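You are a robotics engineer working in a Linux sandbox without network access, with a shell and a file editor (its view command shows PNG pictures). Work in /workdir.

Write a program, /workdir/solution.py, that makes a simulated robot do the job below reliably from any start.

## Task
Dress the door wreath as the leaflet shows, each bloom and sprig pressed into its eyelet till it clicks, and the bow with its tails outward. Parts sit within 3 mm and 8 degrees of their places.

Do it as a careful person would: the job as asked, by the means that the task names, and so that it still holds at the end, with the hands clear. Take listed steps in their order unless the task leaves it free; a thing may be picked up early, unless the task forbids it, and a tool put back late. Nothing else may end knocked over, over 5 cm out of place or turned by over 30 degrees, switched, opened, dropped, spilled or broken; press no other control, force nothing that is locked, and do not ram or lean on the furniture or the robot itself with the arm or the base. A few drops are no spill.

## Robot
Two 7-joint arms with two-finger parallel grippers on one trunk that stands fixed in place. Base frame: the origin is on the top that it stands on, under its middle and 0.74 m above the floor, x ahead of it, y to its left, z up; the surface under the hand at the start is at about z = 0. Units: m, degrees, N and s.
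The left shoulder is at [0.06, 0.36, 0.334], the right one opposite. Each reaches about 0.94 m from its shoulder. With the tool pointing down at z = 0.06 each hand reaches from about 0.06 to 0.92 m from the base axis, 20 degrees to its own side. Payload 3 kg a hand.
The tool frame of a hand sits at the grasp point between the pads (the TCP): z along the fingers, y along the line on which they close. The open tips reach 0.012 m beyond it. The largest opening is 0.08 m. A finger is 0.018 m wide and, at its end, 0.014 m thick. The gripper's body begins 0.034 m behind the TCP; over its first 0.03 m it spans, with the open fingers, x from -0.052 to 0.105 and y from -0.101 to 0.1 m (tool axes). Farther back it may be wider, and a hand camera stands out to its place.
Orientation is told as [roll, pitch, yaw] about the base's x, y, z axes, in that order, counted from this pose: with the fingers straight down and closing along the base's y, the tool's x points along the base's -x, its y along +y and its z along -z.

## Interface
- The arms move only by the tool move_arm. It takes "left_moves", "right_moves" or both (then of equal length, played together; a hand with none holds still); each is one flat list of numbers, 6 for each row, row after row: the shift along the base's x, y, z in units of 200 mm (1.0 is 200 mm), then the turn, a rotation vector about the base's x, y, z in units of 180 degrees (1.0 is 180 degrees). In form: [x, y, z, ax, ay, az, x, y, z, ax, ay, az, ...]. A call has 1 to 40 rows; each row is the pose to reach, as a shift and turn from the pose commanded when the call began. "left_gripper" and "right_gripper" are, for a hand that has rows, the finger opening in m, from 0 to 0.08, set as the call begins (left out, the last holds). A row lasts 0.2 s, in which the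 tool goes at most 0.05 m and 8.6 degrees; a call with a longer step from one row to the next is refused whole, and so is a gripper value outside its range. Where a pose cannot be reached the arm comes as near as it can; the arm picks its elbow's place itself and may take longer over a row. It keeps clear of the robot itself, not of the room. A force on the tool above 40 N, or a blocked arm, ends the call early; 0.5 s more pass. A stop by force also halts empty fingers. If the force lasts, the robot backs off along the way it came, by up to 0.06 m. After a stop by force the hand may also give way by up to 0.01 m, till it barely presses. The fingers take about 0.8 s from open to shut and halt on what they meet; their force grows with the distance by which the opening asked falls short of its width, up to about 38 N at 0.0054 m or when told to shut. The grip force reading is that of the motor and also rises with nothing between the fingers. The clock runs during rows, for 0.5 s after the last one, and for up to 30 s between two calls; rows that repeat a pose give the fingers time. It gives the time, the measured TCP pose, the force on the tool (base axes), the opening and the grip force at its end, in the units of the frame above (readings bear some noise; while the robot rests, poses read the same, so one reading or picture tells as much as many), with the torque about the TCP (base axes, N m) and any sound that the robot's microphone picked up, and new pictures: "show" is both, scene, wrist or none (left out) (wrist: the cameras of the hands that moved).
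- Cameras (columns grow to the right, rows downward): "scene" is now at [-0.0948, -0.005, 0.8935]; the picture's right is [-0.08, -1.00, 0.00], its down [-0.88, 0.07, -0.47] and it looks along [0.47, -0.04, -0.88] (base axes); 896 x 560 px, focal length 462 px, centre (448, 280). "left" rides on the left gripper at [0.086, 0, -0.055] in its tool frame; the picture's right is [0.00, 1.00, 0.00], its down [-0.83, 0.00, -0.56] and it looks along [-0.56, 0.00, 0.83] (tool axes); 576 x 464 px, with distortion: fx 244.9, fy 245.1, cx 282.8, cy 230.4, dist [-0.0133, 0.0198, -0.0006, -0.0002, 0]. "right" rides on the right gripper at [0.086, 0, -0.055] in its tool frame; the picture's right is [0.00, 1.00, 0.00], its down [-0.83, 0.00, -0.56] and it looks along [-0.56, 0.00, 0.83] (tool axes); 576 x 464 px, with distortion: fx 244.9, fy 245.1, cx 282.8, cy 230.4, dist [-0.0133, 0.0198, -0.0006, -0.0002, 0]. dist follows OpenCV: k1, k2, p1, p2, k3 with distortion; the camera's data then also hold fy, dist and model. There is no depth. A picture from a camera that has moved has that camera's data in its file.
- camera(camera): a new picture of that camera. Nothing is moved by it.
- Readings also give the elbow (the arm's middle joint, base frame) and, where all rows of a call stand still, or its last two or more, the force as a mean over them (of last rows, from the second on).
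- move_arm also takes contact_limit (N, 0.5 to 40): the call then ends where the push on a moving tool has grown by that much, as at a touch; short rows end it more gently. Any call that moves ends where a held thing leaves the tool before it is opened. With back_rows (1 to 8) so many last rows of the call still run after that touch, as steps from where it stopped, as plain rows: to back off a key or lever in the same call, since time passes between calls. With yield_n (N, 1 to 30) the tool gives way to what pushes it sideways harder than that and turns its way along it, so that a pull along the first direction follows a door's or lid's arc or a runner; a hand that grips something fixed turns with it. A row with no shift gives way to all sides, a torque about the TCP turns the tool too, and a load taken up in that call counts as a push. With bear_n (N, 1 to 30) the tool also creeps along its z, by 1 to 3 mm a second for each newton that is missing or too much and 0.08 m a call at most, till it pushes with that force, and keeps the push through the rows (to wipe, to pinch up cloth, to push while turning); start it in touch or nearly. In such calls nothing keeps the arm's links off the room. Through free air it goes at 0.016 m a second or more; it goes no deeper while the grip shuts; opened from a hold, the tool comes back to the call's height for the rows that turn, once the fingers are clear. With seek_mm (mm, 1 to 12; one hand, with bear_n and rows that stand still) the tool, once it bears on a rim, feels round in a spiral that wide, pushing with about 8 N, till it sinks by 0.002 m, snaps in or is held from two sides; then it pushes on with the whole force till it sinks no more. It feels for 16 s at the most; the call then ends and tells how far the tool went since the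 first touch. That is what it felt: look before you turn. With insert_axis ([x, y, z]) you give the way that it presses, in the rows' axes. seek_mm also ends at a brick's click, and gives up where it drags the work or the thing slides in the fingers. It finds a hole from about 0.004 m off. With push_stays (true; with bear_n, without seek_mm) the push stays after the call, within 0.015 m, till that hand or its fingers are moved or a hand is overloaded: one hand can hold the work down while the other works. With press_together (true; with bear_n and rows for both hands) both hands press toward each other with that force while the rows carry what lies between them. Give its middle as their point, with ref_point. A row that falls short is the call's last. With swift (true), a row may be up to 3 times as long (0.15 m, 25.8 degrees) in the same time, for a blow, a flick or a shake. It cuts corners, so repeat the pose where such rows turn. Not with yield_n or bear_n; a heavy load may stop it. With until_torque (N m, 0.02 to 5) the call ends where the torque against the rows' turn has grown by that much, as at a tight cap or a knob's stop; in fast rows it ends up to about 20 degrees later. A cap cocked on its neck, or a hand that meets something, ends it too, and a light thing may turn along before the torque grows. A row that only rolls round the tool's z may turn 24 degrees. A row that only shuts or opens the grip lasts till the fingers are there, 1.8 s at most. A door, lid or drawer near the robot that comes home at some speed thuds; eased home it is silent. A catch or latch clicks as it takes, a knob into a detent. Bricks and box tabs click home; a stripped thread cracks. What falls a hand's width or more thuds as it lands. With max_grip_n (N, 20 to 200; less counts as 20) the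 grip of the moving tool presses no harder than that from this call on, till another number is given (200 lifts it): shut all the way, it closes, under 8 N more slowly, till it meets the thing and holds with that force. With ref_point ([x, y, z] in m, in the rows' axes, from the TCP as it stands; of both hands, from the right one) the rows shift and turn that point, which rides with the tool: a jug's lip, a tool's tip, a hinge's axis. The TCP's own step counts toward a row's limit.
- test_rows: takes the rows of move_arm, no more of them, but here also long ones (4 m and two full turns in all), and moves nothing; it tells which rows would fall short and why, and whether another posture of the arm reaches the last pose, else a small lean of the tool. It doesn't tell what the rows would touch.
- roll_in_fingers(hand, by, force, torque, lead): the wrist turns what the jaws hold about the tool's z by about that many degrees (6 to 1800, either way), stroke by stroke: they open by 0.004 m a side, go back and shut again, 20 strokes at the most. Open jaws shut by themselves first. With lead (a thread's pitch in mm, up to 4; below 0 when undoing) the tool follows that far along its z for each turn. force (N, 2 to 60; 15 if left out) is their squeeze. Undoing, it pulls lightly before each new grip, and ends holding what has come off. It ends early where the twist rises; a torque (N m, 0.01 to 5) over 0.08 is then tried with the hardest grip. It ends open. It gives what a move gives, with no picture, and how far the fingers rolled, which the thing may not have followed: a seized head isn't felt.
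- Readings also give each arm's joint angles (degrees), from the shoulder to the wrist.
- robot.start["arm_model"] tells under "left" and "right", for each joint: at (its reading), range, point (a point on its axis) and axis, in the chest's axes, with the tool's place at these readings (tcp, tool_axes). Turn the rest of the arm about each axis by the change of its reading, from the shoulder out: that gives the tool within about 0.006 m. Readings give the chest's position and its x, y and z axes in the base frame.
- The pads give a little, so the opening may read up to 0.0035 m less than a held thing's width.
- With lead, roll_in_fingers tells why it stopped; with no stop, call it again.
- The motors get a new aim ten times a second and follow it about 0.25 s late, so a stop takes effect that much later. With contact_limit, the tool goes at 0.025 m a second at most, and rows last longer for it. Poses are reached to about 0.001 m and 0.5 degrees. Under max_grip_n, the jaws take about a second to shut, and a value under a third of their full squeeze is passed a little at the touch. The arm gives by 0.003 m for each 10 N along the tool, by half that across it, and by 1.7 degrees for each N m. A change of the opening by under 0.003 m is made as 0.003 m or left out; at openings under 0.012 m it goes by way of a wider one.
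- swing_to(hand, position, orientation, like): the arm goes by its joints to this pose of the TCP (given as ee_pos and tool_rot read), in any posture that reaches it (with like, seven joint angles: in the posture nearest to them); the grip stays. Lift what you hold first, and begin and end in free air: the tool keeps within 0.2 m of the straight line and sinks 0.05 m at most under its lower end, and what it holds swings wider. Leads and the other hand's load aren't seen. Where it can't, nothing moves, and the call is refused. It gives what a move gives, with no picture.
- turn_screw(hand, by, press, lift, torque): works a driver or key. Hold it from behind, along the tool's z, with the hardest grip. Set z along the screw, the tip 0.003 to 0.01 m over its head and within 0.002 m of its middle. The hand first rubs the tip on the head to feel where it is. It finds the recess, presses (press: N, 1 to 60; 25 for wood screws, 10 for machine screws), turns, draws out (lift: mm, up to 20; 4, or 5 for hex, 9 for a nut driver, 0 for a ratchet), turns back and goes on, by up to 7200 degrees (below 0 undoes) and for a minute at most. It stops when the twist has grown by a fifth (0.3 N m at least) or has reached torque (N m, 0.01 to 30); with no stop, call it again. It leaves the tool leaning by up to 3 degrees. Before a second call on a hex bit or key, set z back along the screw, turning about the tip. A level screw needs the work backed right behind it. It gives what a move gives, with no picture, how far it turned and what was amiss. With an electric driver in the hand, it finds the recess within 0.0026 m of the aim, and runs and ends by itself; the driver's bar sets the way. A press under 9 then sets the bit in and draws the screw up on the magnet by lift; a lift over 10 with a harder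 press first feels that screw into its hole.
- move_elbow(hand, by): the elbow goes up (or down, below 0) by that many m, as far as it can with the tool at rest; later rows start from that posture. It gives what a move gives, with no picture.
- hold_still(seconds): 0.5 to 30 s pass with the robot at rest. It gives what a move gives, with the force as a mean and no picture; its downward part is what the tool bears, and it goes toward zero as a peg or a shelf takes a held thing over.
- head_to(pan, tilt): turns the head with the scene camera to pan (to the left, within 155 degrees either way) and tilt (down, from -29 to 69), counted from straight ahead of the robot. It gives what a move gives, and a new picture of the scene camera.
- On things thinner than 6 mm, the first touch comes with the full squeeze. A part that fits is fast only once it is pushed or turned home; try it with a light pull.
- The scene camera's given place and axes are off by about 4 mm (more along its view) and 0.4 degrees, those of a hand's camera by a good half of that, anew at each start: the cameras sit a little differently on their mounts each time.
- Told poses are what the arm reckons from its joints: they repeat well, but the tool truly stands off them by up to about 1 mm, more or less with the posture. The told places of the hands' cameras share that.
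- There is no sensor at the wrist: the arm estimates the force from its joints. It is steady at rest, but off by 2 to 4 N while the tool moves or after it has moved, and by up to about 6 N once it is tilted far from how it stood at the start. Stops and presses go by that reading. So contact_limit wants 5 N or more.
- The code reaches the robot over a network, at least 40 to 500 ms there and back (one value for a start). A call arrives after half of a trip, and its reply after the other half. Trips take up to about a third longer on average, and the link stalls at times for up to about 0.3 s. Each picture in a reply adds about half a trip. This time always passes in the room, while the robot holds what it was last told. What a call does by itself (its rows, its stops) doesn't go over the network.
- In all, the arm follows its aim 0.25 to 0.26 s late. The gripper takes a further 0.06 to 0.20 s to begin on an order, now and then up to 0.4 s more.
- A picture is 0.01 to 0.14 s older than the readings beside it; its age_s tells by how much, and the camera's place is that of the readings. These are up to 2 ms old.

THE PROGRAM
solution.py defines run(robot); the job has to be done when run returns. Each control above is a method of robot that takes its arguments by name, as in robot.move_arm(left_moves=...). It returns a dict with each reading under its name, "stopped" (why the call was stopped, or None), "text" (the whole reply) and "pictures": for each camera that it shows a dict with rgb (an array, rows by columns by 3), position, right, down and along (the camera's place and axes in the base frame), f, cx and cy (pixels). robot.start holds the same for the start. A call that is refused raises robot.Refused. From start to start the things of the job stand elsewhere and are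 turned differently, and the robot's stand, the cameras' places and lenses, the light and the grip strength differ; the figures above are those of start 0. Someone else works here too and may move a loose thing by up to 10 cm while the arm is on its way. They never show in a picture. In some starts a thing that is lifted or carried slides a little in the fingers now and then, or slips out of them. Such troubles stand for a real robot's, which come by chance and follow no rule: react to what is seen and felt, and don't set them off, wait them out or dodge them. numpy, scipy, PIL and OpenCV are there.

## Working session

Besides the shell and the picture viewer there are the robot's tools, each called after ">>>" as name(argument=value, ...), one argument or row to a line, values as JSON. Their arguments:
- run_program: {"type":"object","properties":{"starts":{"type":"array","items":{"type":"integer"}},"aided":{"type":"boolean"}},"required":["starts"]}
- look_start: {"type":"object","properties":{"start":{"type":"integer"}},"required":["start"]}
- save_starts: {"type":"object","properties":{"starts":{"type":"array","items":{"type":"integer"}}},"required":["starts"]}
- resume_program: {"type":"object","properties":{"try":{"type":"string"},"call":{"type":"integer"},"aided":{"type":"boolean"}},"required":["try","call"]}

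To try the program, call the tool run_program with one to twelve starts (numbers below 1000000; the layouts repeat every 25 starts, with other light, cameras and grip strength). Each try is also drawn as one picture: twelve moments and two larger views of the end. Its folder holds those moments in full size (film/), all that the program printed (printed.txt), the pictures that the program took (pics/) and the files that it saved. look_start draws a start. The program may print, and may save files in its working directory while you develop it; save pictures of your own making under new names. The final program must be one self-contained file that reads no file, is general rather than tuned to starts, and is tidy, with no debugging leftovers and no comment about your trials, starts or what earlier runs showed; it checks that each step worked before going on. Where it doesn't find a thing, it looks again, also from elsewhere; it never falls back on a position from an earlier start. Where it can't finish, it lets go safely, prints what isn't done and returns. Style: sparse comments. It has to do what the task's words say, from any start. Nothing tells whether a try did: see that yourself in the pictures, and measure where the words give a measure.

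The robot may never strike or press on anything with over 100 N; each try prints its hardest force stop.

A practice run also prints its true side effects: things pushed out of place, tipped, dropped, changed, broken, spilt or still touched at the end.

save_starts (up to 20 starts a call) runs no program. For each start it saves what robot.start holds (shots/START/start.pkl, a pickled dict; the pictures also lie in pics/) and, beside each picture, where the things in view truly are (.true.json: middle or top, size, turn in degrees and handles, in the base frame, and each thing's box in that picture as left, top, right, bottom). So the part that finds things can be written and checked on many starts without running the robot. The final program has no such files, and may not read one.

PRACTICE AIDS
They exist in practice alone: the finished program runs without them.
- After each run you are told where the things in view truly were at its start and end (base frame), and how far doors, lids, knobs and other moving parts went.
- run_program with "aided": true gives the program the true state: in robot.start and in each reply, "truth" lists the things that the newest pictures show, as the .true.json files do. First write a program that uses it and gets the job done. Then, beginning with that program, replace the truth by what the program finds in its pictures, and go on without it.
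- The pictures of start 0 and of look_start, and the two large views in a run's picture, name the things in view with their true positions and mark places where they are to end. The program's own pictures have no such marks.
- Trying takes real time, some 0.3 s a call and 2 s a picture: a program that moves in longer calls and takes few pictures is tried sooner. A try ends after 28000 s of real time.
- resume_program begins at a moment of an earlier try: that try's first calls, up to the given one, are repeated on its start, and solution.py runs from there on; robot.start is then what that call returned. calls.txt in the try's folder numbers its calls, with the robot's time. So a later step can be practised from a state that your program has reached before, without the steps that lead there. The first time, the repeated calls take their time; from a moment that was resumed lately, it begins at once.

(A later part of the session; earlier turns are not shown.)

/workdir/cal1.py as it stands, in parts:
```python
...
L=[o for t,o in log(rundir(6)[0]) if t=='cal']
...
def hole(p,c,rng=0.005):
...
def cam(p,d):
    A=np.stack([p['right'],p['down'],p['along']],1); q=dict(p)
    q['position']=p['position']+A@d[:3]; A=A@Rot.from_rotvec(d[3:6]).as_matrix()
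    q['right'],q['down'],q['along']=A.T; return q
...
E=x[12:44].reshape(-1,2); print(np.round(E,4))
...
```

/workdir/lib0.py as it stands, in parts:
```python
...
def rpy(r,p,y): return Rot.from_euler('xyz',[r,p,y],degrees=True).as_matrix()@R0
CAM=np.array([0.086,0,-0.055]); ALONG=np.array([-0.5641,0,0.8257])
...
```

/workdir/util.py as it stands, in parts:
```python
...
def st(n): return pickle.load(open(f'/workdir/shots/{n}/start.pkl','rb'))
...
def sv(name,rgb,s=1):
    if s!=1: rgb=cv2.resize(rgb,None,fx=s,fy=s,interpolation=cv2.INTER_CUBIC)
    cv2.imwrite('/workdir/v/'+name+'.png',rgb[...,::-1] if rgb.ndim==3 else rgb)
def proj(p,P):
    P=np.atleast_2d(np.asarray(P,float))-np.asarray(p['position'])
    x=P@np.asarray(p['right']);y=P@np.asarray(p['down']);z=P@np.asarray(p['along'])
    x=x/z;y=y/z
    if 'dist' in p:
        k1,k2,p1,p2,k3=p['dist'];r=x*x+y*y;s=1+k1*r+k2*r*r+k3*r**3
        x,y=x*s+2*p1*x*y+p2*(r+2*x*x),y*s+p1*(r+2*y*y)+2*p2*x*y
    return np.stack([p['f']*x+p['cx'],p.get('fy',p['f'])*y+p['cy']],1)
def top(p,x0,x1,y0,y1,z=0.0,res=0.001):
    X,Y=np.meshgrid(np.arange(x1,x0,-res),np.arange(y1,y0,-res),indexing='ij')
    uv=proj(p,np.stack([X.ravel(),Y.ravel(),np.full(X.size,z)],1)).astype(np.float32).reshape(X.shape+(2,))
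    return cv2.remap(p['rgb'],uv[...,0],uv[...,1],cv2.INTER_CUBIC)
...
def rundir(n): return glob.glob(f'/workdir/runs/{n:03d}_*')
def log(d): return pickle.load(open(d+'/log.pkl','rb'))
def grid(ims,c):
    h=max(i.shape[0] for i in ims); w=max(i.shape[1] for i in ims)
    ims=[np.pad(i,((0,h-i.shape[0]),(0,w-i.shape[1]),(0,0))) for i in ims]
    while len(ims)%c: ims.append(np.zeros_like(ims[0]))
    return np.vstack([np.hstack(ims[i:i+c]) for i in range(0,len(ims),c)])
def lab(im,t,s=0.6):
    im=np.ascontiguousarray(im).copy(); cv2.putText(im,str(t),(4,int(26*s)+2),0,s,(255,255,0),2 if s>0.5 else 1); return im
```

View /workdir/v/a.png

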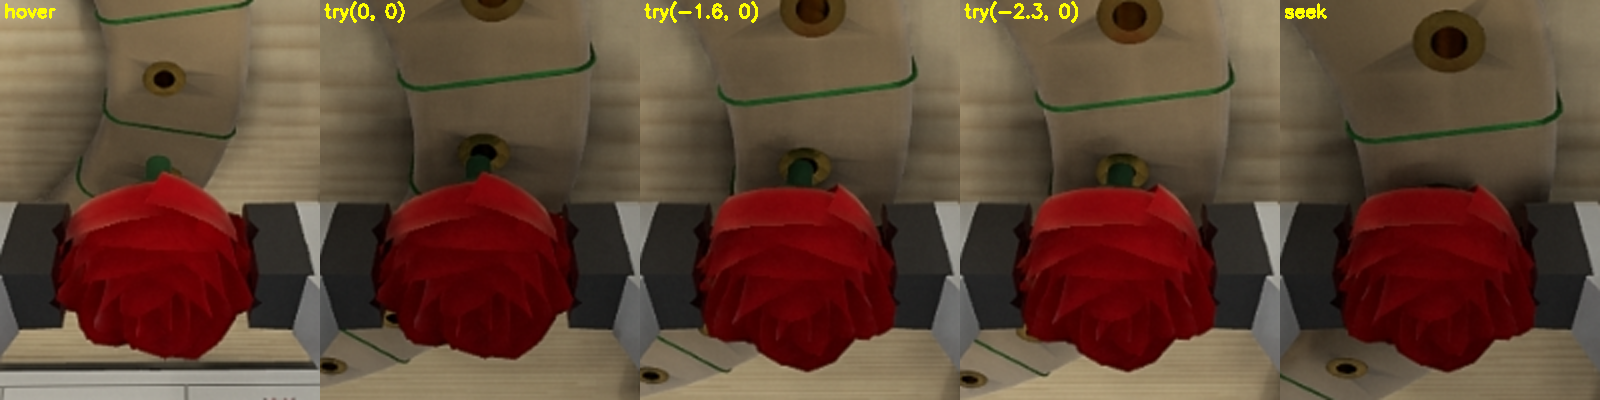

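```bash
cd /workdir; cat > t.py <<'E'
exec(open('cal1.py').read().split('obs=[]')[0])
exec('def cam'+open('cal1.py').read().split('def cam')[1].split('def res')[0])
x=np.load('cal0.npy');E=np.c_[x[12:44].reshape(-1,2),np.full(16,0.0203)]
print(E[11])
def unproj(p,uv,z):
    f=lambda q:proj(p,[q[0],q[1],z])[0]-uv
    return least_squares(f,[0.33,0.1],x_scale=1e-3).x
for t,o in log(rundir(7)[0]):
    if t in('hover','try(0, 0)','seek','after'):
        p=cam(o['pictures']['left'],x[:6])
        print(t,o['left_ee_pos'],o['left_tool_rot'],o['pictures']['left']['position'])
        for k in (10,11,12,13,14,15,0):
            r=hole(p,E[k])
            if r and r[1]>0.3: print('  ',k,np.round((unproj(p,r[0],0.0203)-E[k,:2])*1e3,2),round(r[1],2))
for o in L[:8]: print(o['left_ee_pos'],o['left_tool_rot'],o['pictures']['left']['position'])
E
python3 t.py
```

```text
[0.37298043 0.12330079 0.0203    ]
hover [0.3308, 0.1231, 0.0815] [0.1, -0.1, 0.0] [0.2461 0.1225 0.1358]
   10 [-0.25  2.78] 0.3
   12 [0.17 0.7 ] 1.13
   13 [0.15 0.84] 0.7
   14 [0.21 0.78] 0.79
try(0, 0) [0.332, 0.1231, 0.0506] [0.1, 0.0, 0.2] [0.2475 0.1222 0.105 ]
   10 [0.56 1.06] 0.58
   12 [0.32 0.53] 0.76
   13 [0.1  0.68] 0.75
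   14 [0.13 0.69] 0.85
seek [0.3291, 0.1243, 0.0374] [0.2, 0.4, 0.4] [0.2452 0.1233 0.0923]
   10 [0.2  1.09] 0.88
   13 [0.24 1.27] 1.07
   14 [0.3  1.35] 0.96
after [0.3305, 0.1232, 0.0917] [0.1, 0.3, -0.1] [0.2466 0.1228 0.1468]
   10 [0.73 0.29] 0.77
   11 [0.02 0.39] 0.74
   13 [0.61 0.63] 0.63
   14 [0.58 0.61] 0.79
[0.3366, 0.0114, 0.2006] [0.0, -0.1, 0.0] [0.2522 0.0111 0.2551]
[0.3163, 0.0109, 0.1102] [-0.1, -0.1, 0.0] [0.232  0.0108 0.1645]
[0.3373, 0.0108, 0.1094] [0.0, 0.1, -60.0] [0.2961 0.0845 0.1642]
[0.3375, 0.011, 0.1102] [0.1, 0.3, -120.2] [0.3815 0.0843 0.1654]
[0.3569, 0.011, 0.1105] [0.1, 0.0, -169.6] [0.4425 0.0262 0.1653]
[0.3367, 0.0115, 0.1795] [-0.1, -0.3, -90.3] [0.3385 0.0967 0.2337]
[0.2575, 0.0106, 0.0698] [0.2, 0.1, 0.1] [0.1733 0.01   0.1245]
[0.3366, 0.0111, 0.1102] [-0.4, 0.1, 60.1] [ 0.2947 -0.0633  0.1651]
```

```bash
cd /workdir; cat > t.py <<'E'
from util import *
from lib0 import *
for h in('left','right'):
    A=[];y=[];RR=[]
    for n in (4,5,6,7):
        for t,o in log(rundir(n)[0]):
            if h in o['pictures'] and h+'_ee_pos' in o and not t.startswith('hand_'):
                p=o['pictures'][h];R=rpy(*o[h+'_tool_rot'])
                A.append(np.c_[R,np.eye(3)]);y.append(p['position']-o[h+'_ee_pos'])
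                RR.append((R,np.stack([p['right'],p['down'],p['along']],1)))
    A=np.vstack(A);y=np.concatenate(y);x=np.linalg.lstsq(A,y,rcond=None)[0]
    print(h,np.round(x*1e3,2),'res',np.round((A@x-y).reshape(-1,3).std(0)*1e3,2))
    M=Rot.from_matrix([R.T@C for R,C in RR]); m=M.mean(); print(np.round(m.as_matrix(),4),np.degrees((m.inv()*M).as_rotvec().std(0)))
for n in range(12):
    d=st(n)
    print(n,[np.round((d['pictures'][h]['position']-d[h+'_ee_pos']-rpy(*d[h+'_tool_rot'])@CAM)*1e3,1) for h in('left','right')],d['pictures']['left']['along'],d['pictures']['left']['right'],d['left_tool_rot'],d['pictures']['left']['cx'],d['pictures']['right']['cx'],d['pictures']['right']['dist'][0])
E
python3 t.py
```

```text
left [ 8.564e+01  1.000e-02 -5.485e+01  1.300e+00 -4.800e-01 -2.600e-01] res [0.16 0.14 0.15]
[[-9.000e-04 -8.266e-01 -5.628e-01]
 [ 1.000e+00 -9.000e-04 -4.000e-04]
 [-2.000e-04 -5.628e-01  8.266e-01]] [0.03166985 0.0319154  0.03065866]
right [ 8.562e+01 -4.000e-02 -5.462e+01  9.900e-01 -2.130e+00  3.100e-01] res [0.13 0.16 0.13]
[[-1.000e-04 -8.268e-01 -5.625e-01]
 [ 1.000e+00 -1.000e-04 -0.000e+00]
 [-0.000e+00 -5.625e-01  8.268e-01]] [0.04053055 0.05367348 0.04835376]
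0 [array([ 1.7, -0.4, -0.3]), array([ 1.5, -2. , -0. ])] [ 5.641e-01 -1.000e-04 -8.257e-01] [6.e-04 1.e+00 3.e-04] [0.0, -0.1, 0.0] 282.8 282.8 -0.0133
1 [array([ 0.5,  0.8, -0.5]), array([ 1.7,  0.9, -0.2])] [ 5.635e-01  6.000e-04 -8.261e-01] [-7.e-04  1.e+00  2.e-04] [0.0, 0.0, 0.0] 282.8 282.8 -0.0133
2 [array([ 0.4,  0.8, -0.2]), array([ 1.3,  1.4, -0.2])] [ 0.5616  0.0013 -0.8274] [-8.e-04  1.e+00  1.e-03] [0.0, 0.0, 0.0] 282.8 282.8 -0.0133
3 [array([ 0.9,  0.6, -0.4]), array([ 2.3, -0.2, -0.6])] [ 0.5625 -0.0041 -0.8268] [ 0.0031  1.     -0.0027] [0.0, 0.0, -0.1] 282.8 282.8 -0.0133
4 [array([-0.3, -0.3, -0.4]), array([-0.7,  1.1, -0.4])] [ 0.5615  0.0009 -0.8275] [-9.e-04  1.e+00  5.e-04] [0.0, 0.0, 0.0] 282.8 282.8 -0.0133
5 [array([-0.1,  1. , -0.6]), array([ 1.1,  1.5, -0.1])] [ 5.633e-01  8.000e-04 -8.262e-01] [-2.6e-03  1.0e+00 -7.0e-04] [0.0, 0.0, 0.1] 282.8 282.8 -0.0133
6 [array([-1.1, -0.5, -0.3]), array([-1.9,  0.6, -0. ])] [ 0.561   0.0012 -0.8278] [-1.7e-03  1.0e+00  3.0e-04] [0.0, 0.0, 0.1] 282.8 282.8 -0.0133
7 [array([ 0.9, -0.8, -0.6]), array([-0. , -1.8, -0.2])] [ 5.622e-01  1.000e-04 -8.270e-01] [-1.e-03  1.e+00 -6.e-04] [0.0, 0.0, 0.1] 282.8 282.8 -0.0133
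8 [array([ 1.8, -0.2, -0.1]), array([ 1.4, -1.9,  0. ])] [ 0.5635 -0.     -0.8261] [1.e-04 1.e+00 0.e+00] [0.0, -0.1, 0.0] 282.8 282.8 -0.0133
9 [array([-1.2,  0.2, -0.5]), array([-1.6,  1.6, -0.1])] [ 5.612e-01 -5.000e-04 -8.278e-01] [-0.0012  1.     -0.0014] [0.0, 0.0, 0.1] 282.8 282.8 -0.0133
10 [array([-0.2, -0.9, -0.5]), array([-1.5, -0.4, -0. ])] [ 0.5616  0.     -0.8274] [-8.e-04  1.e+00 -4.e-04] [0.0, 0.0, 0.0] 282.8 282.8 -0.0133
11 [array([ 0.1, -1.1, -0.6]), array([-1.1, -1.2, -0.2])] [ 5.630e-01 -5.000e-04 -8.264e-01] [1.8e-03 1.0e+00 6.0e-04] [0.0, 0.0, -0.1] 282.8 282.8 -0.0133
```

```bash
cd /workdir; cat > lib0.py <<'E'
import numpy as np, pickle, cv2
from scipy.spatial.transform import Rotation as Rot
R0=np.diag([-1.,1,-1])
def rv(v): return Rot.from_rotvec(v).as_matrix()
def rpy(r,p,y): return Rot.from_euler('xyz',[r,p,y],degrees=True).as_matrix()@R0
CAM=np.array([0.086,0,-0.055]); ALONG=np.array([-0.5641,0,0.8257])
def extra(o): return [l for l in o['text'].split('\n') if not l.startswith(('time','left_','right_','chest','head pan','left joints','right joints'))]
class B:
    def __init__(s,robot):
        s.r=robot; s.last=robot.start; s.log=[]; s.cmd={h:s.pose(h) for h in('left','right')}
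    def pose(s,h): return np.array(s.last[h+'_ee_pos']),rpy(*s.last[h+'_tool_rot'])
    def note(s,o,tag=''):
        if 'time' not in o: o={**s.last,**o}
        s.last=o
        if o.get('pictures'): s.log.append((tag,o))
        if extra(o): print('   !',tag,extra(o))
        return o
    def rows(s,h,way,step=0.04,ang=8.0):
        p,R=s.cmd[h]; out=[]
        for q,Q in way:
            q=np.array(q,float); d=Rot.from_matrix(Q@R.T).as_rotvec()
            n=max(1,int(np.ceil(max(np.linalg.norm(q-p)/step,np.degrees(np.linalg.norm(d))/ang)-1e-6)))
            for i in range(1,n+1): out.append((p+(q-p)*i/n,rv(d*i/n)@R))
            p,R=q,Q
        return out
    def flat(s,h,c):
        base=s.cmd[h]
        return [float(x) for p,R in c for x in np.r_[(p-base[0])/0.2,Rot.from_matrix(R@base[1].T).as_rotvec()/np.pi]]
    def go(s,h,*way,tag='',step=0.04,show='none',hold=0,**k):
        L=s.rows(h,way or [s.cmd[h]],step); L+=[L[-1]]*hold; goal=L[-1]
        while L:
            c,L=L[:20],L[20:]
            o=s.note(s.r.move_arm(**{h+'_moves':s.flat(h,c)},show='none' if L else show,**k),tag)
            s.cmd[h]=c[-1]
            if o['stopped']:
                s.cmd[h]=s.pose(h); break
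        p,R=s.pose(h)
        print(tag,h[0],o['time'],'p',np.round(p*1e3,1),'e',np.round((p-goal[0])*1e3,1),round(np.degrees(Rot.from_matrix(R@goal[1].T).magnitude()),1),'F',o[h+'_force'],'w',o[h+'_grip_width'])
        return o
    def view(s,h,P,R,d,tag='',via=(),**k):
        p=np.array(P)-R@(CAM+ALONG*d)
        return s.go(h,*via,(p,R),tag=tag,show='wrist',**k)
    def dump(s): pickle.dump(s.log,open('log.pkl','wb'))
RAD=[0.122,0.114]*4
def eyelet(k,side,c=(0.3275,0.011),yaw=-0.55):
    a=np.radians(180+yaw-side*(31+19.867*k)); return np.array([c[0]+RAD[k]*np.cos(a),c[1]+RAD[k]*np.sin(a),0.0203])
E
cat lib0.py > solution.py; cat >> solution.py <<'E'
def run(robot):
    b=B(robot)
    try:
        for h in ('left','right'):
            p,R=b.pose(h); b.go(h,([p[0],p[1],0.38],R),([0.35,0.4 if h=='left' else -0.4,0.3],R))
        h='left'; R=rpy(0,0,0)
        for name,xy,k in (('sprig',(0.403,0.299),4),('rose',(0.403,0.371),1),('pom',(0.331,0.227),6)):
            b.go(h,([*xy,0.15],R),([*xy,0.08],R),left_gripper=0.05,tag='above')
            b.go(h,([*xy,0.037],R),tag='down',step=0.02)
            for i in range(3): b.go(h,tag='still')
            b.go(h,tag='grip',left_gripper=0.0,hold=6)
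            b.go(h,([*xy,0.09],R),tag='lift',step=0.01)
            E=eyelet(k,1)+[-0.0005,-0.0005,0.031]
            b.go(h,(E+[0,0,0.04],R),(E+[0,0,0.003],R),tag='hover',show='wrist')
            for i in range(2): b.go(h,tag='still')
            o=b.go(h,(E+[0,0,-0.02],R),step=0.001,contact_limit=6,tag='touch',show='wrist')
            if b.pose(h)[0][2]>E[2]-0.001:
                b.go(h,hold=4,bear_n=6,seek_mm=4,tag='seek',show='wrist')
            for i in range(14):
                o=b.go(h,(b.cmd[h][0]+[0,0,-0.001],R),tag='push')
                if o['left_force'][2]>15: break
            b.go(h,(b.pose(h)[0],R),tag='relax',show='wrist')
            for i in range(3):
                o=b.go(h,(b.cmd[h][0]+[0,0,0.001],R),tag='pull',show='wrist')
                print([(t['name'],t['centre'],t['tilt']) for t in o['truth'] if t['name']=='wreath ring' or np.hypot(*(t['centre']-E)[:2])<0.01])
            b.go(h,(b.cmd[h][0]+[0,0,-0.005],R),tag='down',step=0.001)
            b.go(h,(b.pose(h)[0],R),tag='relax')
            b.go(h,left_gripper=0.05,hold=4)
            b.go(h,(E+[0,0,0.05],R),tag='after',show='wrist')
    finally: b.dump()
E

```

```text
(no output)
```

>>> run_program(
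  starts=[0],
  aided=true,
)

```text
start 0: the program ran to its end; ended at 121 s after 95 calls; force stops 0; side effects: none; picture: runs/008_start0/film.png
truly, at the start (base frame, m): wreath ring middle [0.337, 0.011, 0.01], turned -91.0 degrees; leaf sprig middle [0.342, 0.468, 0.018], turned -111.0 degrees; wreath rose middle [0.259, -0.181, 0.027], turned -90.0 degrees; pompom flower middle [0.33, -0.325, 0.025], turned -90.0 degrees; wreath rose middle [0.259, 0.227, 0.027], turned -90.0 degrees; leaf sprig middle [0.403, 0.299, 0.025], turned -90.0 degrees; wreath rose middle [0.33, -0.253, 0.027], turned -90.0 degrees; pompom flower middle [0.259, 0.299, 0.025], turned -90.0 degrees; wreath rose middle [0.403, 0.371, 0.027], turned -90.0 degrees; leaf sprig middle [0.264, -0.423, 0.018], turned -143.0 degrees; wreath rose middle [0.161, 0.269, 0.021], turned 74.0 degrees; pompom flower middle [0.331, 0.227, 0.025], turned -90.0 degrees; wreath rose middle [0.186, -0.301, 0.021], turned 152.0 degrees; leaf sprig middle [0.402, -0.254, 0.025], turned -90.0 degrees; wreath rose middle [0.331, 0.299, 0.027], turned -90.0 degrees; pompom flower middle [0.176, -0.225, 0.019], turned 13.0 degrees
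truly, at the end (base frame, m): wreath ring middle [0.336, 0.011, 0.01], turned -91.0 degrees; leaf sprig middle [0.342, 0.468, 0.018], turned -111.0 degrees; wreath rose middle [0.259, -0.181, 0.027], turned -90.0 degrees; pompom flower middle [0.33, -0.325, 0.025], turned -90.0 degrees; wreath rose middle [0.259, 0.227, 0.027], turned -90.0 degrees; leaf sprig middle [0.371, 0.125, 0.027], turned -90.0 degrees; wreath rose middle [0.33, -0.253, 0.027], turned -90.0 degrees; pompom flower middle [0.259, 0.299, 0.025], turned -90.0 degrees; wreath rose middle [0.256, 0.1, 0.029], turned -90.0 degrees; leaf sprig middle [0.264, -0.423, 0.018], turned -143.0 degrees; wreath rose middle [0.161, 0.269, 0.021], turned 74.0 degrees; pompom flower middle [0.433, 0.07, 0.027], turned -90.0 degrees; wreath rose middle [0.186, -0.301, 0.021], turned 152.0 degrees; leaf sprig middle [0.402, -0.254, 0.025], turned -90.0 degrees; wreath rose middle [0.331, 0.299, 0.027], turned -90.0 degrees; pompom flower middle [0.176, -0.225, 0.019], turned 13.0 degrees
34.2  70.   54.8] e [ 0.8 -0.1  0.5] 0.2 F [0.4, -2.5, 0.0] w 0.0364
still l 96.0 p [433.5  70.2  54.4] e [0.1 0.1 0.1] 0.3 F [0.6, -2.3, -0.4] w 0.0364
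still l 96.9 p [433.5  70.2  54.4] e [0.1 0.1 0.1] 0.3 F [0.6, -2.3, -0.4] w 0.0364
   ! touch ["stopped in row 12 (left hand): the force on the tool changed by as much as was asked; the commanded pose now lies on the row's line, as far along as the tool got"]
touch l 100.0 p [433.5  70.3  45.3] e [ 0.1  0.2 14. ] 0.3 F [-0.1, -0.3, -0.1] w 0.0364
push l 100.9 p [433.4  70.3  45.3] e [-0.1  0.   1. ] 0.1 F [-0.5, -0.1, 2.6] w 0.0364
push l 101.8 p [433.4  70.2  45.2] e [-0.1 -0.1  1.9] 0.1 F [-1.0, 0.3, 5.2] w 0.0364
push l 102.7 p [433.3  70.2  44.7] e [-0.2 -0.1  2.4] 0.1 F [-1.6, 0.7, 6.5] w 0.0364
push l 103.6 p [433.3  70.2  44.5] e [-0.2 -0.1  3.2] 0.1 F [-1.9, 1.0, 7.7] w 0.0364
push l 104.5 p [433.4  70.3  44. ] e [-0.1  0.   3.7] 0.1 F [-2.2, 1.4, 9.5] w 0.0364
push l 105.4 p [433.4  70.3  43.8] e [-0.1  0.   4.5] 0.1 F [-2.7, 1.7, 10.6] w 0.0364
push l 106.3 p [433.3  70.4  43.4] e [-0.2  0.1  5.1] 0.1 F [-3.3, 2.2, 12.3] w 0.0364
   ! push ['heard: snap']
push l 107.2 p [433.4  70.1  40. ] e [-0.1 -0.2  2.7] 0.2 F [-1.7, 0.5, 6.6] w 0.0364
push l 108.1 p [433.4  70.1  39.6] e [-0.1 -0.2  3.3] 0.2 F [-1.5, 1.1, 6.8] w 0.0364
push l 109.0 p [433.4  70.1  39.5] e [-0.1 -0.2  4.2] 0.2 F [-2.4, 1.9, 10.5] w 0.0364
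push l 109.9 p [433.4  70.1  39.5] e [-0.1 -0.2  5.2] 0.3 F [-3.2, 2.5, 13.5] w 0.0364
push l 110.8 p [433.4  70.   39.5] e [-0.1 -0.3  6.2] 0.3 F [-4.0, 3.1, 16.6] w 0.0364
relax l 111.7 p [433.4  70.1  39.5] e [0.  0.1 0. ] 0.2 F [0.1, -0.1, 0.4] w 0.0364
pull l 112.7 p [433.3  70.2  39.9] e [-0.1  0.2 -0.6] 0.1 F [0.4, -0.8, -2.3] w 0.0364
[('wreath ring', [0.336, 0.011, 0.01], 0), ('pompom flower', [0.433, 0.07, 0.027], 1)]
pull l 113.7 p [433.3  70.3  41. ] e [-0.1  0.3 -0.5] 0.2 F [0.0, -0.6, -2.4] w 0.0364
[('wreath ring', [0.336, 0.011, 0.011], 0), ('pompom flower', [0.433, 0.07, 0.028], 1)]
pull l 114.7 p [433.1  70.2  41.9] e [-0.3  0.2 -0.6] 0.2 F [0.2, -0.4, -2.9] w 0.0364
[('wreath ring', [0.336, 0.011, 0.011], 1), ('pompom flower', [0.433, 0.07, 0.029], 1)]
down l 116.5 p [433.4  70.4  39.4] e [0.  0.4 1.9] 0.2 F [-1.4, 1.5, 5.7] w 0.0364
relax l 117.4 p [433.4  70.4  39.4] e [0. 0. 0.] 0.2 F [0.1, 0.0, 0.2] w 0.0364
 l 119.3 p [433.4  70.4  39.4] e [0. 0. 0.] 0.2 F [0.1, -0.1, 0.1] w 0.0496
after l 120.4 p [433.   71.1 101. ] e [-0.4  1.  -0.3] 0.2 F [0.1, 0.0, 0.3] w 0.0496
```

```bash
cd /workdir; cut -c1-170 runs/008_start0/printed.txt | head -75
```

```text
 l 2.0 p [350.  399.6 299.4] e [ 0.  -0.4 -0.6] 0.2 F [1.3, -3.2, 0.9] w 0.0799
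 r 4.9 p [ 349.  -399.8  299.8] e [-1.   0.2 -0.2] 0.2 F [0.2, 0.4, 0.3] w 0.0799
above l 7.0 p [402.1 298.6  80.5] e [-0.9 -0.4  0.5] 0.0 F [1.6, -1.2, 0.7] w 0.05
down l 8.3 p [403.  298.8  36.8] e [ 0.  -0.2 -0.2] 0.0 F [-1.2, -0.6, 0.8] w 0.05
still l 9.2 p [402.8 298.8  37. ] e [-0.2 -0.2  0. ] 0.1 F [-1.1, -0.6, 0.9] w 0.05
still l 10.1 p [402.8 298.8  37. ] e [-0.2 -0.2  0. ] 0.1 F [-1.2, -0.6, 0.9] w 0.05
still l 11.0 p [402.8 298.8  37. ] e [-0.2 -0.2  0. ] 0.1 F [-1.1, -0.7, 0.8] w 0.05
grip l 13.5 p [402.8 298.8  36.9] e [-0.2 -0.2 -0.1] 0.1 F [-1.1, -0.6, 0.9] w 0.0337
lift l 15.4 p [402.5 298.7  89.9] e [-0.5 -0.3 -0.1] 0.1 F [0.6, -1.3, -0.8] w 0.0337
hover l 17.4 p [370.6 123.9  54.7] e [-0.2 -0.5  0.4] 0.1 F [0.9, -1.9, 0.3] w 0.0337
still l 18.4 p [370.6 124.3  54.6] e [-0.2 -0.1  0.3] 0.1 F [0.9, -1.9, 0.3] w 0.0337
still l 19.3 p [370.6 124.4  54.6] e [-0.2  0.   0.3] 0.1 F [0.9, -1.8, 0.3] w 0.0337
   ! touch ["stopped in row 11 (left hand): the force on the tool changed by as much as was asked; the commanded pose now lies on the row's line, as far along as the tool
touch l 22.2 p [370.5 124.9  46.3] e [-0.3  0.5 15. ] 0.0 F [0.5, -1.5, -0.8] w 0.0337
push l 23.1 p [370.7 124.9  46. ] e [0.2 0.  0.7] 0.1 F [0.5, -0.8, -0.7] w 0.0337
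push l 24.0 p [370.7 124.9  45.8] e [0.2 0.  1.5] 0.1 F [0.1, -0.4, 3.5] w 0.0337
push l 24.9 p [370.7 124.7  44.9] e [ 0.2 -0.2  1.6] 0.1 F [-0.2, 0.2, 5.1] w 0.0337
push l 25.8 p [370.7 124.7  44.6] e [ 0.2 -0.2  2.3] 0.1 F [-0.9, 0.5, 6.7] w 0.0337
push l 26.7 p [370.7 124.7  44.5] e [ 0.2 -0.2  3.2] 0.1 F [-1.1, 0.5, 7.1] w 0.0337
push l 27.6 p [370.8 124.4  43.9] e [ 0.3 -0.5  3.6] 0.1 F [-2.0, 1.0, 9.8] w 0.0337
push l 28.4 p [370.8 124.4  43.4] e [ 0.3 -0.5  4.1] 0.1 F [-2.7, 1.9, 11.1] w 0.0337
push l 29.3 p [370.8 124.7  43.1] e [ 0.3 -0.2  4.8] 0.1 F [-2.8, 2.0, 11.8] w 0.0337
push l 30.3 p [370.8 124.7  42.6] e [ 0.3 -0.2  5.3] 0.1 F [-3.8, 2.8, 14.3] w 0.0337
   ! push ['heard: snap']
push l 31.2 p [370.8 124.5  39.7] e [ 0.3 -0.4  3.4] 0.0 F [-2.1, 0.4, 7.5] w 0.0337
push l 32.1 p [371.  124.6  38.7] e [ 0.5 -0.3  3.4] 0.1 F [-1.9, 1.2, 8.8] w 0.0337
push l 33.0 p [371.1 124.6  38.7] e [ 0.6 -0.3  4.4] 0.1 F [-2.4, 1.4, 9.8] w 0.0337
push l 33.9 p [371.1 124.5  38.6] e [ 0.6 -0.4  5.3] 0.1 F [-3.1, 2.0, 13.0] w 0.0337
push l 34.8 p [371.1 124.5  38.6] e [ 0.6 -0.4  6.3] 0.1 F [-3.9, 2.6, 16.0] w 0.0337
relax l 35.8 p [370.7 123.8  38.8] e [-0.4 -0.7  0.2] 0.1 F [0.6, 0.7, -1.0] w 0.0337
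pull l 36.8 p [370.9 123.6  39.6] e [-0.2 -0.9  0. ] 0.1 F [-0.3, -0.2, -1.4] w 0.0337
[('wreath ring', [0.337, 0.01, 0.011], 0), ('leaf sprig', [0.371, 0.124, 0.028], 1)]
pull l 37.8 p [370.9 123.7  40.9] e [-0.2 -0.8  0.3] 0.1 F [0.0, -0.1, -1.4] w 0.0337
[('wreath ring', [0.337, 0.01, 0.011], 1), ('leaf sprig', [0.371, 0.124, 0.029], 1)]
pull l 38.8 p [370.9 123.7  41.4] e [-0.2 -0.8 -0.2] 0.1 F [-0.2, -0.4, -1.6] w 0.0337
[('wreath ring', [0.337, 0.01, 0.012], 1), ('leaf sprig', [0.371, 0.124, 0.029], 1)]
down l 40.6 p [371.  123.7  38.6] e [-0.1 -0.8  2. ] 0.1 F [-0.8, 0.8, 3.7] w 0.0337
relax l 41.5 p [371.  122.6  39.1] e [ 0.  -1.1  0.5] 0.1 F [0.3, 0.0, -0.5] w 0.0337
 l 43.4 p [371.  122.6  39. ] e [ 0.  -1.1  0.4] 0.1 F [0.2, -0.4, 0.9] w 0.0496
after l 44.6 p [370.4 124.1 101.9] e [-0.4 -0.3  0.6] 0.1 F [0.8, 0.0, -0.6] w 0.0496
above l 47.4 p [403.3 370.6  80.9] e [ 0.3 -0.4  0.9] 0.1 F [0.7, -0.5, -0.6] w 0.0496
down l 48.7 p [403.3 370.2  37.8] e [ 0.3 -0.8  0.8] 0.1 F [0.7, -1.8, -0.6] w 0.0496
still l 49.6 p [402.8 370.2  37.6] e [-0.2 -0.8  0.6] 0.1 F [0.9, -1.5, -0.8] w 0.0496
still l 50.5 p [402.9 370.2  37.7] e [-0.1 -0.8  0.7] 0.1 F [1.0, -1.5, -0.7] w 0.0496
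still l 51.4 p [402.9 370.2  37.7] e [-0.1 -0.8  0.7] 0.1 F [1.0, -1.5, -0.8] w 0.0496
grip l 53.6 p [402.9 370.2  37.6] e [-0.1 -0.8  0.6] 0.1 F [0.9, -1.6, -0.8] w 0.035
lift l 55.5 p [403.  370.2  90.4] e [ 0.  -0.8  0.4] 0.1 F [0.5, -1.0, -1.2] w 0.035
hover l 58.5 p [255.5  98.4  54.7] e [-0.4 -1.2  0.4] 0.1 F [0.9, -0.7, 1.1] w 0.035
still l 59.5 p [256.   98.7  54.8] e [ 0.1 -0.9  0.5] 0.1 F [0.8, -0.6, 1.1] w 0.035
still l 60.4 p [256.   98.7  54.8] e [ 0.1 -0.9  0.5] 0.1 F [0.9, -0.7, 1.1] w 0.035
   ! touch ["stopped in row 12 (left hand): the force on the tool changed by as much as was asked; the commanded pose now lies on the row's line, as far along as the tool
touch l 63.6 p [256.   98.6  45. ] e [ 0.1 -1.  13.7] 0.1 F [1.0, -0.7, 1.2] w 0.035
push l 64.5 p [256.   98.6  44.9] e [0.  0.  0.9] 0.1 F [0.5, 1.1, 6.7] w 0.035
push l 65.3 p [255.9  98.8  44.5] e [-0.1  0.2  1.5] 0.2 F [1.2, 1.4, 9.2] w 0.035
push l 66.2 p [255.9  98.7  44.3] e [-0.1  0.1  2.3] 0.2 F [1.1, 0.9, 9.6] w 0.035
push l 67.1 p [256.1  98.6  43.6] e [0.1 0.  2.6] 0.2 F [0.3, 0.5, 11.5] w 0.035
push l 68.0 p [256.1  98.6  43.2] e [0.1 0.  3.2] 0.2 F [-0.1, 1.1, 14.0] w 0.035
   ! push ['heard: snap']
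push l 68.9 p [256.2  98.9  40.5] e [0.2 0.3 1.5] 0.2 F [0.5, 1.1, 7.7] w 0.035
push l 69.8 p [256.2  98.9  40. ] e [0.2 0.3 2. ] 0.2 F [0.6, 0.8, 7.5] w 0.035
push l 70.7 p [255.9  98.8  39.3] e [-0.1  0.2  2.3] 0.2 F [0.4, 1.1, 7.8] w 0.035
push l 71.6 p [255.9  98.8  39.2] e [-0.1  0.2  3.2] 0.2 F [0.3, 2.1, 13.1] w 0.035
push l 72.5 p [255.9  98.8  39.2] e [-0.1  0.2  4.2] 0.2 F [0.1, 1.7, 16.0] w 0.035
relax l 73.4 p [255.9 100.   39. ] e [ 0.   1.2 -0.2] 0.1 F [-0.6, 0.9, 2.8] w 0.035
pull l 74.5 p [255.7  99.1  40.2] e [-0.2  0.3  0. ] 0.1 F [-0.3, -0.3, -0.9] w 0.035
[('wreath ring', [0.336, 0.01, 0.011], 0), ('wreath rose', [0.256, 0.1, 0.03], 1)]
pull l 75.4 p [255.8  99.1  40.7] e [-0.1  0.3 -0.5] 0.1 F [0.6, -1.5, -0.6] w 0.035
[('wreath ring', [0.336, 0.01, 0.011], 0), ('wreath rose', [0.256, 0.099, 0.03], 1)]
pull l 76.4 p [256.1  99.1  42.1] e [ 0.2  0.3 -0.1] 0.0 F [1.0, -1.4, -1.2] w 0.035
[('wreath ring', [0.336, 0.01, 0.012], 1), ('wreath rose', [0.257, 0.099, 0.031], 1)]
down l 78.2 p [255.9  99.2  39.2] e [0.  0.4 2. ] 0.2 F [-1.0, 1.6, 12.1] w 0.035
relax l 79.1 p [255.9  99.2  39.2] e [0. 0. 0.] 0.1 F [1.0, -1.0, 1.7] w 0.035
 l 81.0 p [256.  100.3  39.3] e [0.1 1.1 0.1] 0.1 F [1.1, -1.9, 1.6] w 0.05
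after l 82.5 p [255.4 100.2 101. ] e [-0.5  0.6 -0.3] 0.1 F [0.6, -0.7, -0.8] w 0.05
above l 84.7 p [331.2 227.6  80.6] e [0.2 0.6 0.6] 0.1 F [0.0, -1.6, -0.6] w 0.05
```

```bash
cd /workdir; python3 -c "
from util import *
ims=[]
for n in (13,11,20,0):
    p=st(n)['pictures']['scene']
    a=top(p,-0.25,0.95,-1.05,1.05,0,0.0025)
    for x in np.arange(-0.2,0.95,0.2): cv2.line(a,(0,int((0.95-x)/0.0025)),(840,int((0.95-x)/0.0025)),(255,0,255) if abs(x)<.01 else (0,120,255),1)
    for y in np.arange(-1,1.05,0.2): cv2.line(a,(int((1.05-y)/0.0025),0),(int((1.05-y)/0.0025),480),(255,0,255) if abs(y)<.01 else (0,120,255),1)
    ims.append(lab(a,n))
sv('a',grid(ims,2))
"
cat lib0.py > solution.py; cat >> solution.py <<'E'
def run(robot):
    b=B(robot)
    for h in ('left','right'):
        p,R=b.pose(h); b.go(h,([p[0],p[1],0.38],R),([0.42,0.4 if h=='left' else -0.4,0.3],R))
    S=np.array([0.06,-0.36])
    h='right'
    seen=set()
    for az in (-50,0,50):
      for r in (0.15,0.18,0.21,0.24,0.27):
        out=[]
        for dy in (-90,-45,0,45,90,135,180):
            u=np.array([np.cos(np.radians(az)),np.sin(np.radians(az))])
            way=[([*(S+0.36*u),0.15],rpy(0,0,az+dy/2)),([*(S+0.36*u),0.085],rpy(0,0,az+dy)),([*(S+r*u),0.085],rpy(0,0,az+dy)),([*(S+r*u),0.035],rpy(0,0,az+dy))]
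            o=robot.test_rows(right_moves=b.flat(h,way))
            ok=o['text'].startswith('every')
            out.append('ok ' if ok else '-- ')
            if not ok and len(seen)<14: seen.add(1+len(seen)); print(az,r,dy,o['text'])
        print('R',az,r,''.join(out))
    for x,y in ((0.186,-0.301),(0.167,-0.273),(0.19,-0.225),(0.22,-0.435),(0.22,-0.35),(0.061,0.07),(0.089,0.046),(0.109,0.018)):
        out=[]
        for yaw in range(-240,60,30):
            way=[([0.4,0.1,0.15],rpy(0,0,yaw/2)),([0.36,y*0.7,0.085],rpy(0,0,yaw)),([x,y,0.085],rpy(0,0,yaw)),([x,y,0.033],rpy(0,0,yaw))]
            o=robot.test_rows(left_moves=b.flat('left',way))
            ok=o['text'].startswith('every'); out.append('ok ' if ok else '-- ')
            if not ok and yaw in(-90,): print(x,y,yaw,o['text'])
        print('L',x,y,''.join(out))
E
```

```text
(no output)
```

View /workdir/v/a.png

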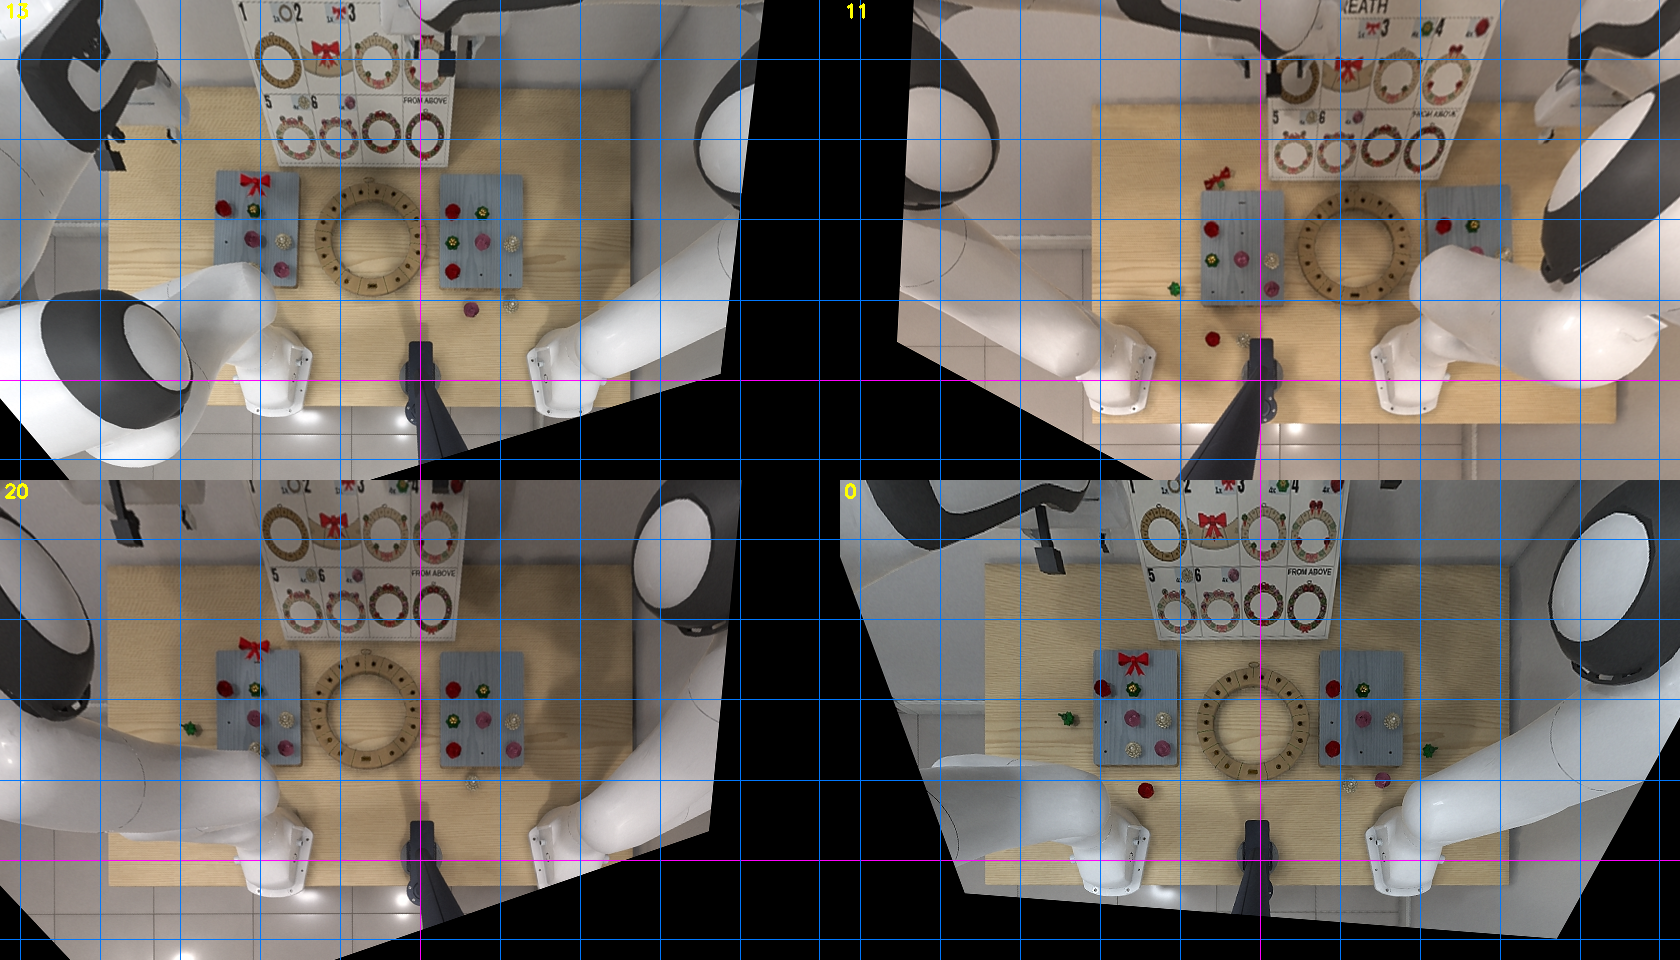

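>>> run_program(
  starts=[0],
)

```text
start 0: the program ran to its end; ended at 39 s after 187 calls; force stops 0; side effects: none; picture: runs/009_start0/film.png
truly, at the start (base frame, m): wreath ring middle [0.337, 0.011, 0.01], turned -91.0 degrees; leaf sprig middle [0.342, 0.468, 0.018], turned -111.0 degrees; wreath rose middle [0.259, -0.181, 0.027], turned -90.0 degrees; pompom flower middle [0.33, -0.325, 0.025], turned -90.0 degrees; wreath rose middle [0.259, 0.227, 0.027], turned -90.0 degrees; leaf sprig middle [0.403, 0.299, 0.025], turned -90.0 degrees; wreath rose middle [0.33, -0.253, 0.027], turned -90.0 degrees; pompom flower middle [0.259, 0.299, 0.025], turned -90.0 degrees; wreath rose middle [0.403, 0.371, 0.027], turned -90.0 degrees; leaf sprig middle [0.264, -0.423, 0.018], turned -143.0 degrees; wreath rose middle [0.161, 0.269, 0.021], turned 74.0 degrees; pompom flower middle [0.331, 0.227, 0.025], turned -90.0 degrees; wreath rose middle [0.186, -0.301, 0.021], turned 152.0 degrees; leaf sprig middle [0.402, -0.254, 0.025], turned -90.0 degrees; wreath rose middle [0.331, 0.299, 0.027], turned -90.0 degrees; pompom flower middle [0.176, -0.225, 0.019], turned 13.0 degrees
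truly, at the end (base frame, m): wreath ring middle [0.337, 0.011, 0.01], turned -91.0 degrees; leaf sprig middle [0.342, 0.468, 0.018], turned -111.0 degrees; wreath rose middle [0.259, -0.181, 0.027], turned -90.0 degrees; pompom flower middle [0.33, -0.325, 0.025], turned -90.0 degrees; wreath rose middle [0.259, 0.227, 0.027], turned -90.0 degrees; leaf sprig middle [0.403, 0.299, 0.025], turned -90.0 degrees; wreath rose middle [0.33, -0.253, 0.027], turned -90.0 degrees; pompom flower middle [0.259, 0.299, 0.025], turned -90.0 degrees; wreath rose middle [0.403, 0.371, 0.027], turned -90.0 degrees; leaf sprig middle [0.264, -0.423, 0.018], turned -143.0 degrees; wreath rose middle [0.161, 0.269, 0.021], turned 74.0 degrees; pompom flower middle [0.331, 0.227, 0.025], turned -90.0 degrees; wreath rose middle [0.186, -0.301, 0.021], turned 152.0 degrees; leaf sprig middle [0.402, -0.254, 0.025], turned -90.0 degrees; wreath rose middle [0.331, 0.299, 0.027], turned -90.0 degrees; pompom flower middle [0.176, -0.225, 0.019], turned 13.0 degrees
ght hand would fall short: row 3, 4 (row 3: joint 4 at its end (1 is at the shoulder); short by 0.073 m and 0.0 degrees; another posture of the arm reaches the last pose)
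-50 0.18 180 right hand would fall short: row 3, 4 (row 3: the arm would meet the robot's body; short by 0.101 m and 0.0 degrees; another posture of the arm reaches the last pose)
R -50 0.18 -- -- -- -- -- -- -- 
R -50 0.21 -- -- -- -- -- -- -- 
R -50 0.24 -- -- -- -- -- -- -- 
R -50 0.27 ok ok ok ok ok ok -- 
R 0 0.15 -- -- -- -- -- -- -- 
R 0 0.18 -- -- -- -- -- -- -- 
R 0 0.21 -- -- -- -- -- -- -- 
R 0 0.24 -- -- -- -- -- -- -- 
R 0 0.27 ok ok ok ok ok ok -- 
R 50 0.15 -- -- -- -- -- -- -- 
R 50 0.18 -- -- -- -- -- -- -- 
R 50 0.21 -- -- -- -- -- -- -- 
R 50 0.24 -- -- -- -- -- -- -- 
R 50 0.27 ok ok ok ok ok -- -- 
0.186 -0.301 -90 left hand would fall short: row 3, 4 (row 3: the arm would meet the robot's body; short by 0.058 m and 0.0 degrees; no clear posture reaches the last pose from here)
L 0.186 -0.301 -- -- -- -- -- -- -- -- -- -- 
0.167 -0.273 -90 left hand would fall short: row 3, 4 (row 3: the arm would meet the robot's body; short by 0.051 m and 0.0 degrees; no clear posture reaches the last pose from here)
L 0.167 -0.273 -- -- -- -- -- -- -- -- -- -- 
L 0.19 -0.225 -- -- ok ok ok ok -- -- ok -- 
0.22 -0.435 -90 left hand would fall short: row 3, 4 (row 3: the arm would meet the other arm; short by 0.129 m and 0.0 degrees; no clear posture reaches the last pose from here)
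L 0.22 -0.435 -- -- -- -- -- -- -- -- -- -- 
0.22 -0.35 -90 left hand would fall short: row 3, 4 (row 3: the arm would meet the robot's body; short by 0.051 m and 0.0 degrees; no clear posture reaches the last pose from here)
L 0.22 -0.35 -- -- ok ok -- -- -- -- -- -- 
0.061 0.07 -90 left hand would fall short: row 4 (row 4: the arm would meet the robot's body; short by 0.009 m and 0.0 degrees; another posture of the arm reaches the last pose)
L 0.061 0.07 -- -- -- -- -- -- -- -- -- -- 
0.089 0.046 -90 left hand would fall short: row 4 (row 4: the arm would meet the robot's body; short by 0.03 m and 0.0 degrees; no clear posture reaches the last pose from here)
L 0.089 0.046 -- -- ok ok ok -- -- -- ok -- 
0.109 0.018 -90 left hand would fall short: row 3, 4 (row 3: the arm would meet the robot's body; short by 0.004 m and 0.0 degrees; no clear posture reaches the last pose from here; it does with the tool turned by [0.0, 30.0, 0.0] degrees about the base axes)
L 0.109 0.018 -- -- ok ok ok -- -- ok -- --
```

```bash
cd /workdir; cut -c1-420 runs/009_start0/printed.txt | head -22
```

```text
 l 1.8 p [419.9 400.2 299.2] e [-0.1  0.2 -0.8] 0.2 F [2.8, -1.8, 0.3] w 0.0799
 r 4.5 p [ 419.2 -399.9  299.7] e [-0.8  0.1 -0.3] 0.2 F [0.0, -0.7, -0.2] w 0.0799
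-50 0.15 -90 right hand would fall short: row 3, 4 (row 3: joint 4 at its end (1 is at the shoulder); short by 0.102 m and 0.0 degrees; no clear posture reaches the last pose from here)
-50 0.15 -45 right hand would fall short: row 3, 4 (row 3: joint 4 at its end (1 is at the shoulder); short by 0.103 m and 0.0 degrees; no clear posture reaches the last pose from here; it does with the tool turned by [11.0, 10.0, 0.0] degrees about the base axes)
-50 0.15 0 right hand would fall short: row 3, 4 (row 3: joint 4 at its end (1 is at the shoulder); short by 0.103 m and 0.0 degrees; no clear posture reaches the last pose from here)
-50 0.15 45 right hand would fall short: row 3, 4 (row 3: joint 4 at its end (1 is at the shoulder); short by 0.103 m and 0.0 degrees; no clear posture reaches the last pose from here; it does with the tool turned by [1.0, 15.0, 0.0] degrees about the base axes)
-50 0.15 90 right hand would fall short: row 3, 4 (row 3: joint 4 at its end (1 is at the shoulder); short by 0.102 m and 0.0 degrees; no clear posture reaches the last pose from here)
-50 0.15 135 right hand would fall short: row 3, 4 (row 3: joint 4 at its end (1 is at the shoulder); short by 0.103 m and 0.0 degrees; no clear posture reaches the last pose from here; it does with the tool turned by [1.0, 15.0, 0.0] degrees about the base axes)
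-50 0.15 180 right hand would fall short: row 3, 4 (row 3: the arm would meet the robot's body; short by 0.133 m and 0.0 degrees; another posture of the arm reaches the last pose)
R -50 0.15 -- -- -- -- -- -- -- 
-50 0.18 -90 right hand would fall short: row 3, 4 (row 3: joint 4 at its end (1 is at the shoulder); short by 0.072 m and 0.0 degrees; no clear posture reaches the last pose from here; it does with the tool turned by [23.0, 19.0, 0.0] degrees about the base axes)
-50 0.18 -45 right hand would fall short: row 3, 4 (row 3: joint 4 at its end (1 is at the shoulder); short by 0.072 m and 0.0 degrees; another posture of the arm reaches the last pose)
-50 0.18 0 right hand would fall short: row 3, 4 (row 3: joint 4 at its end (1 is at the shoulder); short by 0.072 m and 0.0 degrees; no clear posture reaches the last pose from here; it does with the tool turned by [3.0, 30.0, 0.0] degrees about the base axes)
-50 0.18 45 right hand would fall short: row 3, 4 (row 3: joint 4 at its end (1 is at the shoulder); short by 0.072 m and 0.0 degrees; another posture of the arm reaches the last pose)
-50 0.18 90 right hand would fall short: row 3, 4 (row 3: joint 4 at its end (1 is at the shoulder); short by 0.072 m and 0.0 degrees; no clear posture reaches the last pose from here; it does with the tool turned by [3.0, 30.0, 0.0] degrees about the base axes)
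-50 0.18 135 right hand would fall short: row 3, 4 (row 3: joint 4 at its end (1 is at the shoulder); short by 0.073 m and 0.0 degrees; another posture of the arm reaches the last pose)
-50 0.18 180 right hand would fall short: row 3, 4 (row 3: the arm would meet the robot's body; short by 0.101 m and 0.0 degrees; another posture of the arm reaches the last pose)
R -50 0.18 -- -- -- -- -- -- -- 
R -50 0.21 -- -- -- -- -- -- -- 
R -50 0.24 -- -- -- -- -- -- -- 
R -50 0.27 ok ok ok ok ok ok -- 
R 0 0.15 -- -- -- -- -- -- -- 
```

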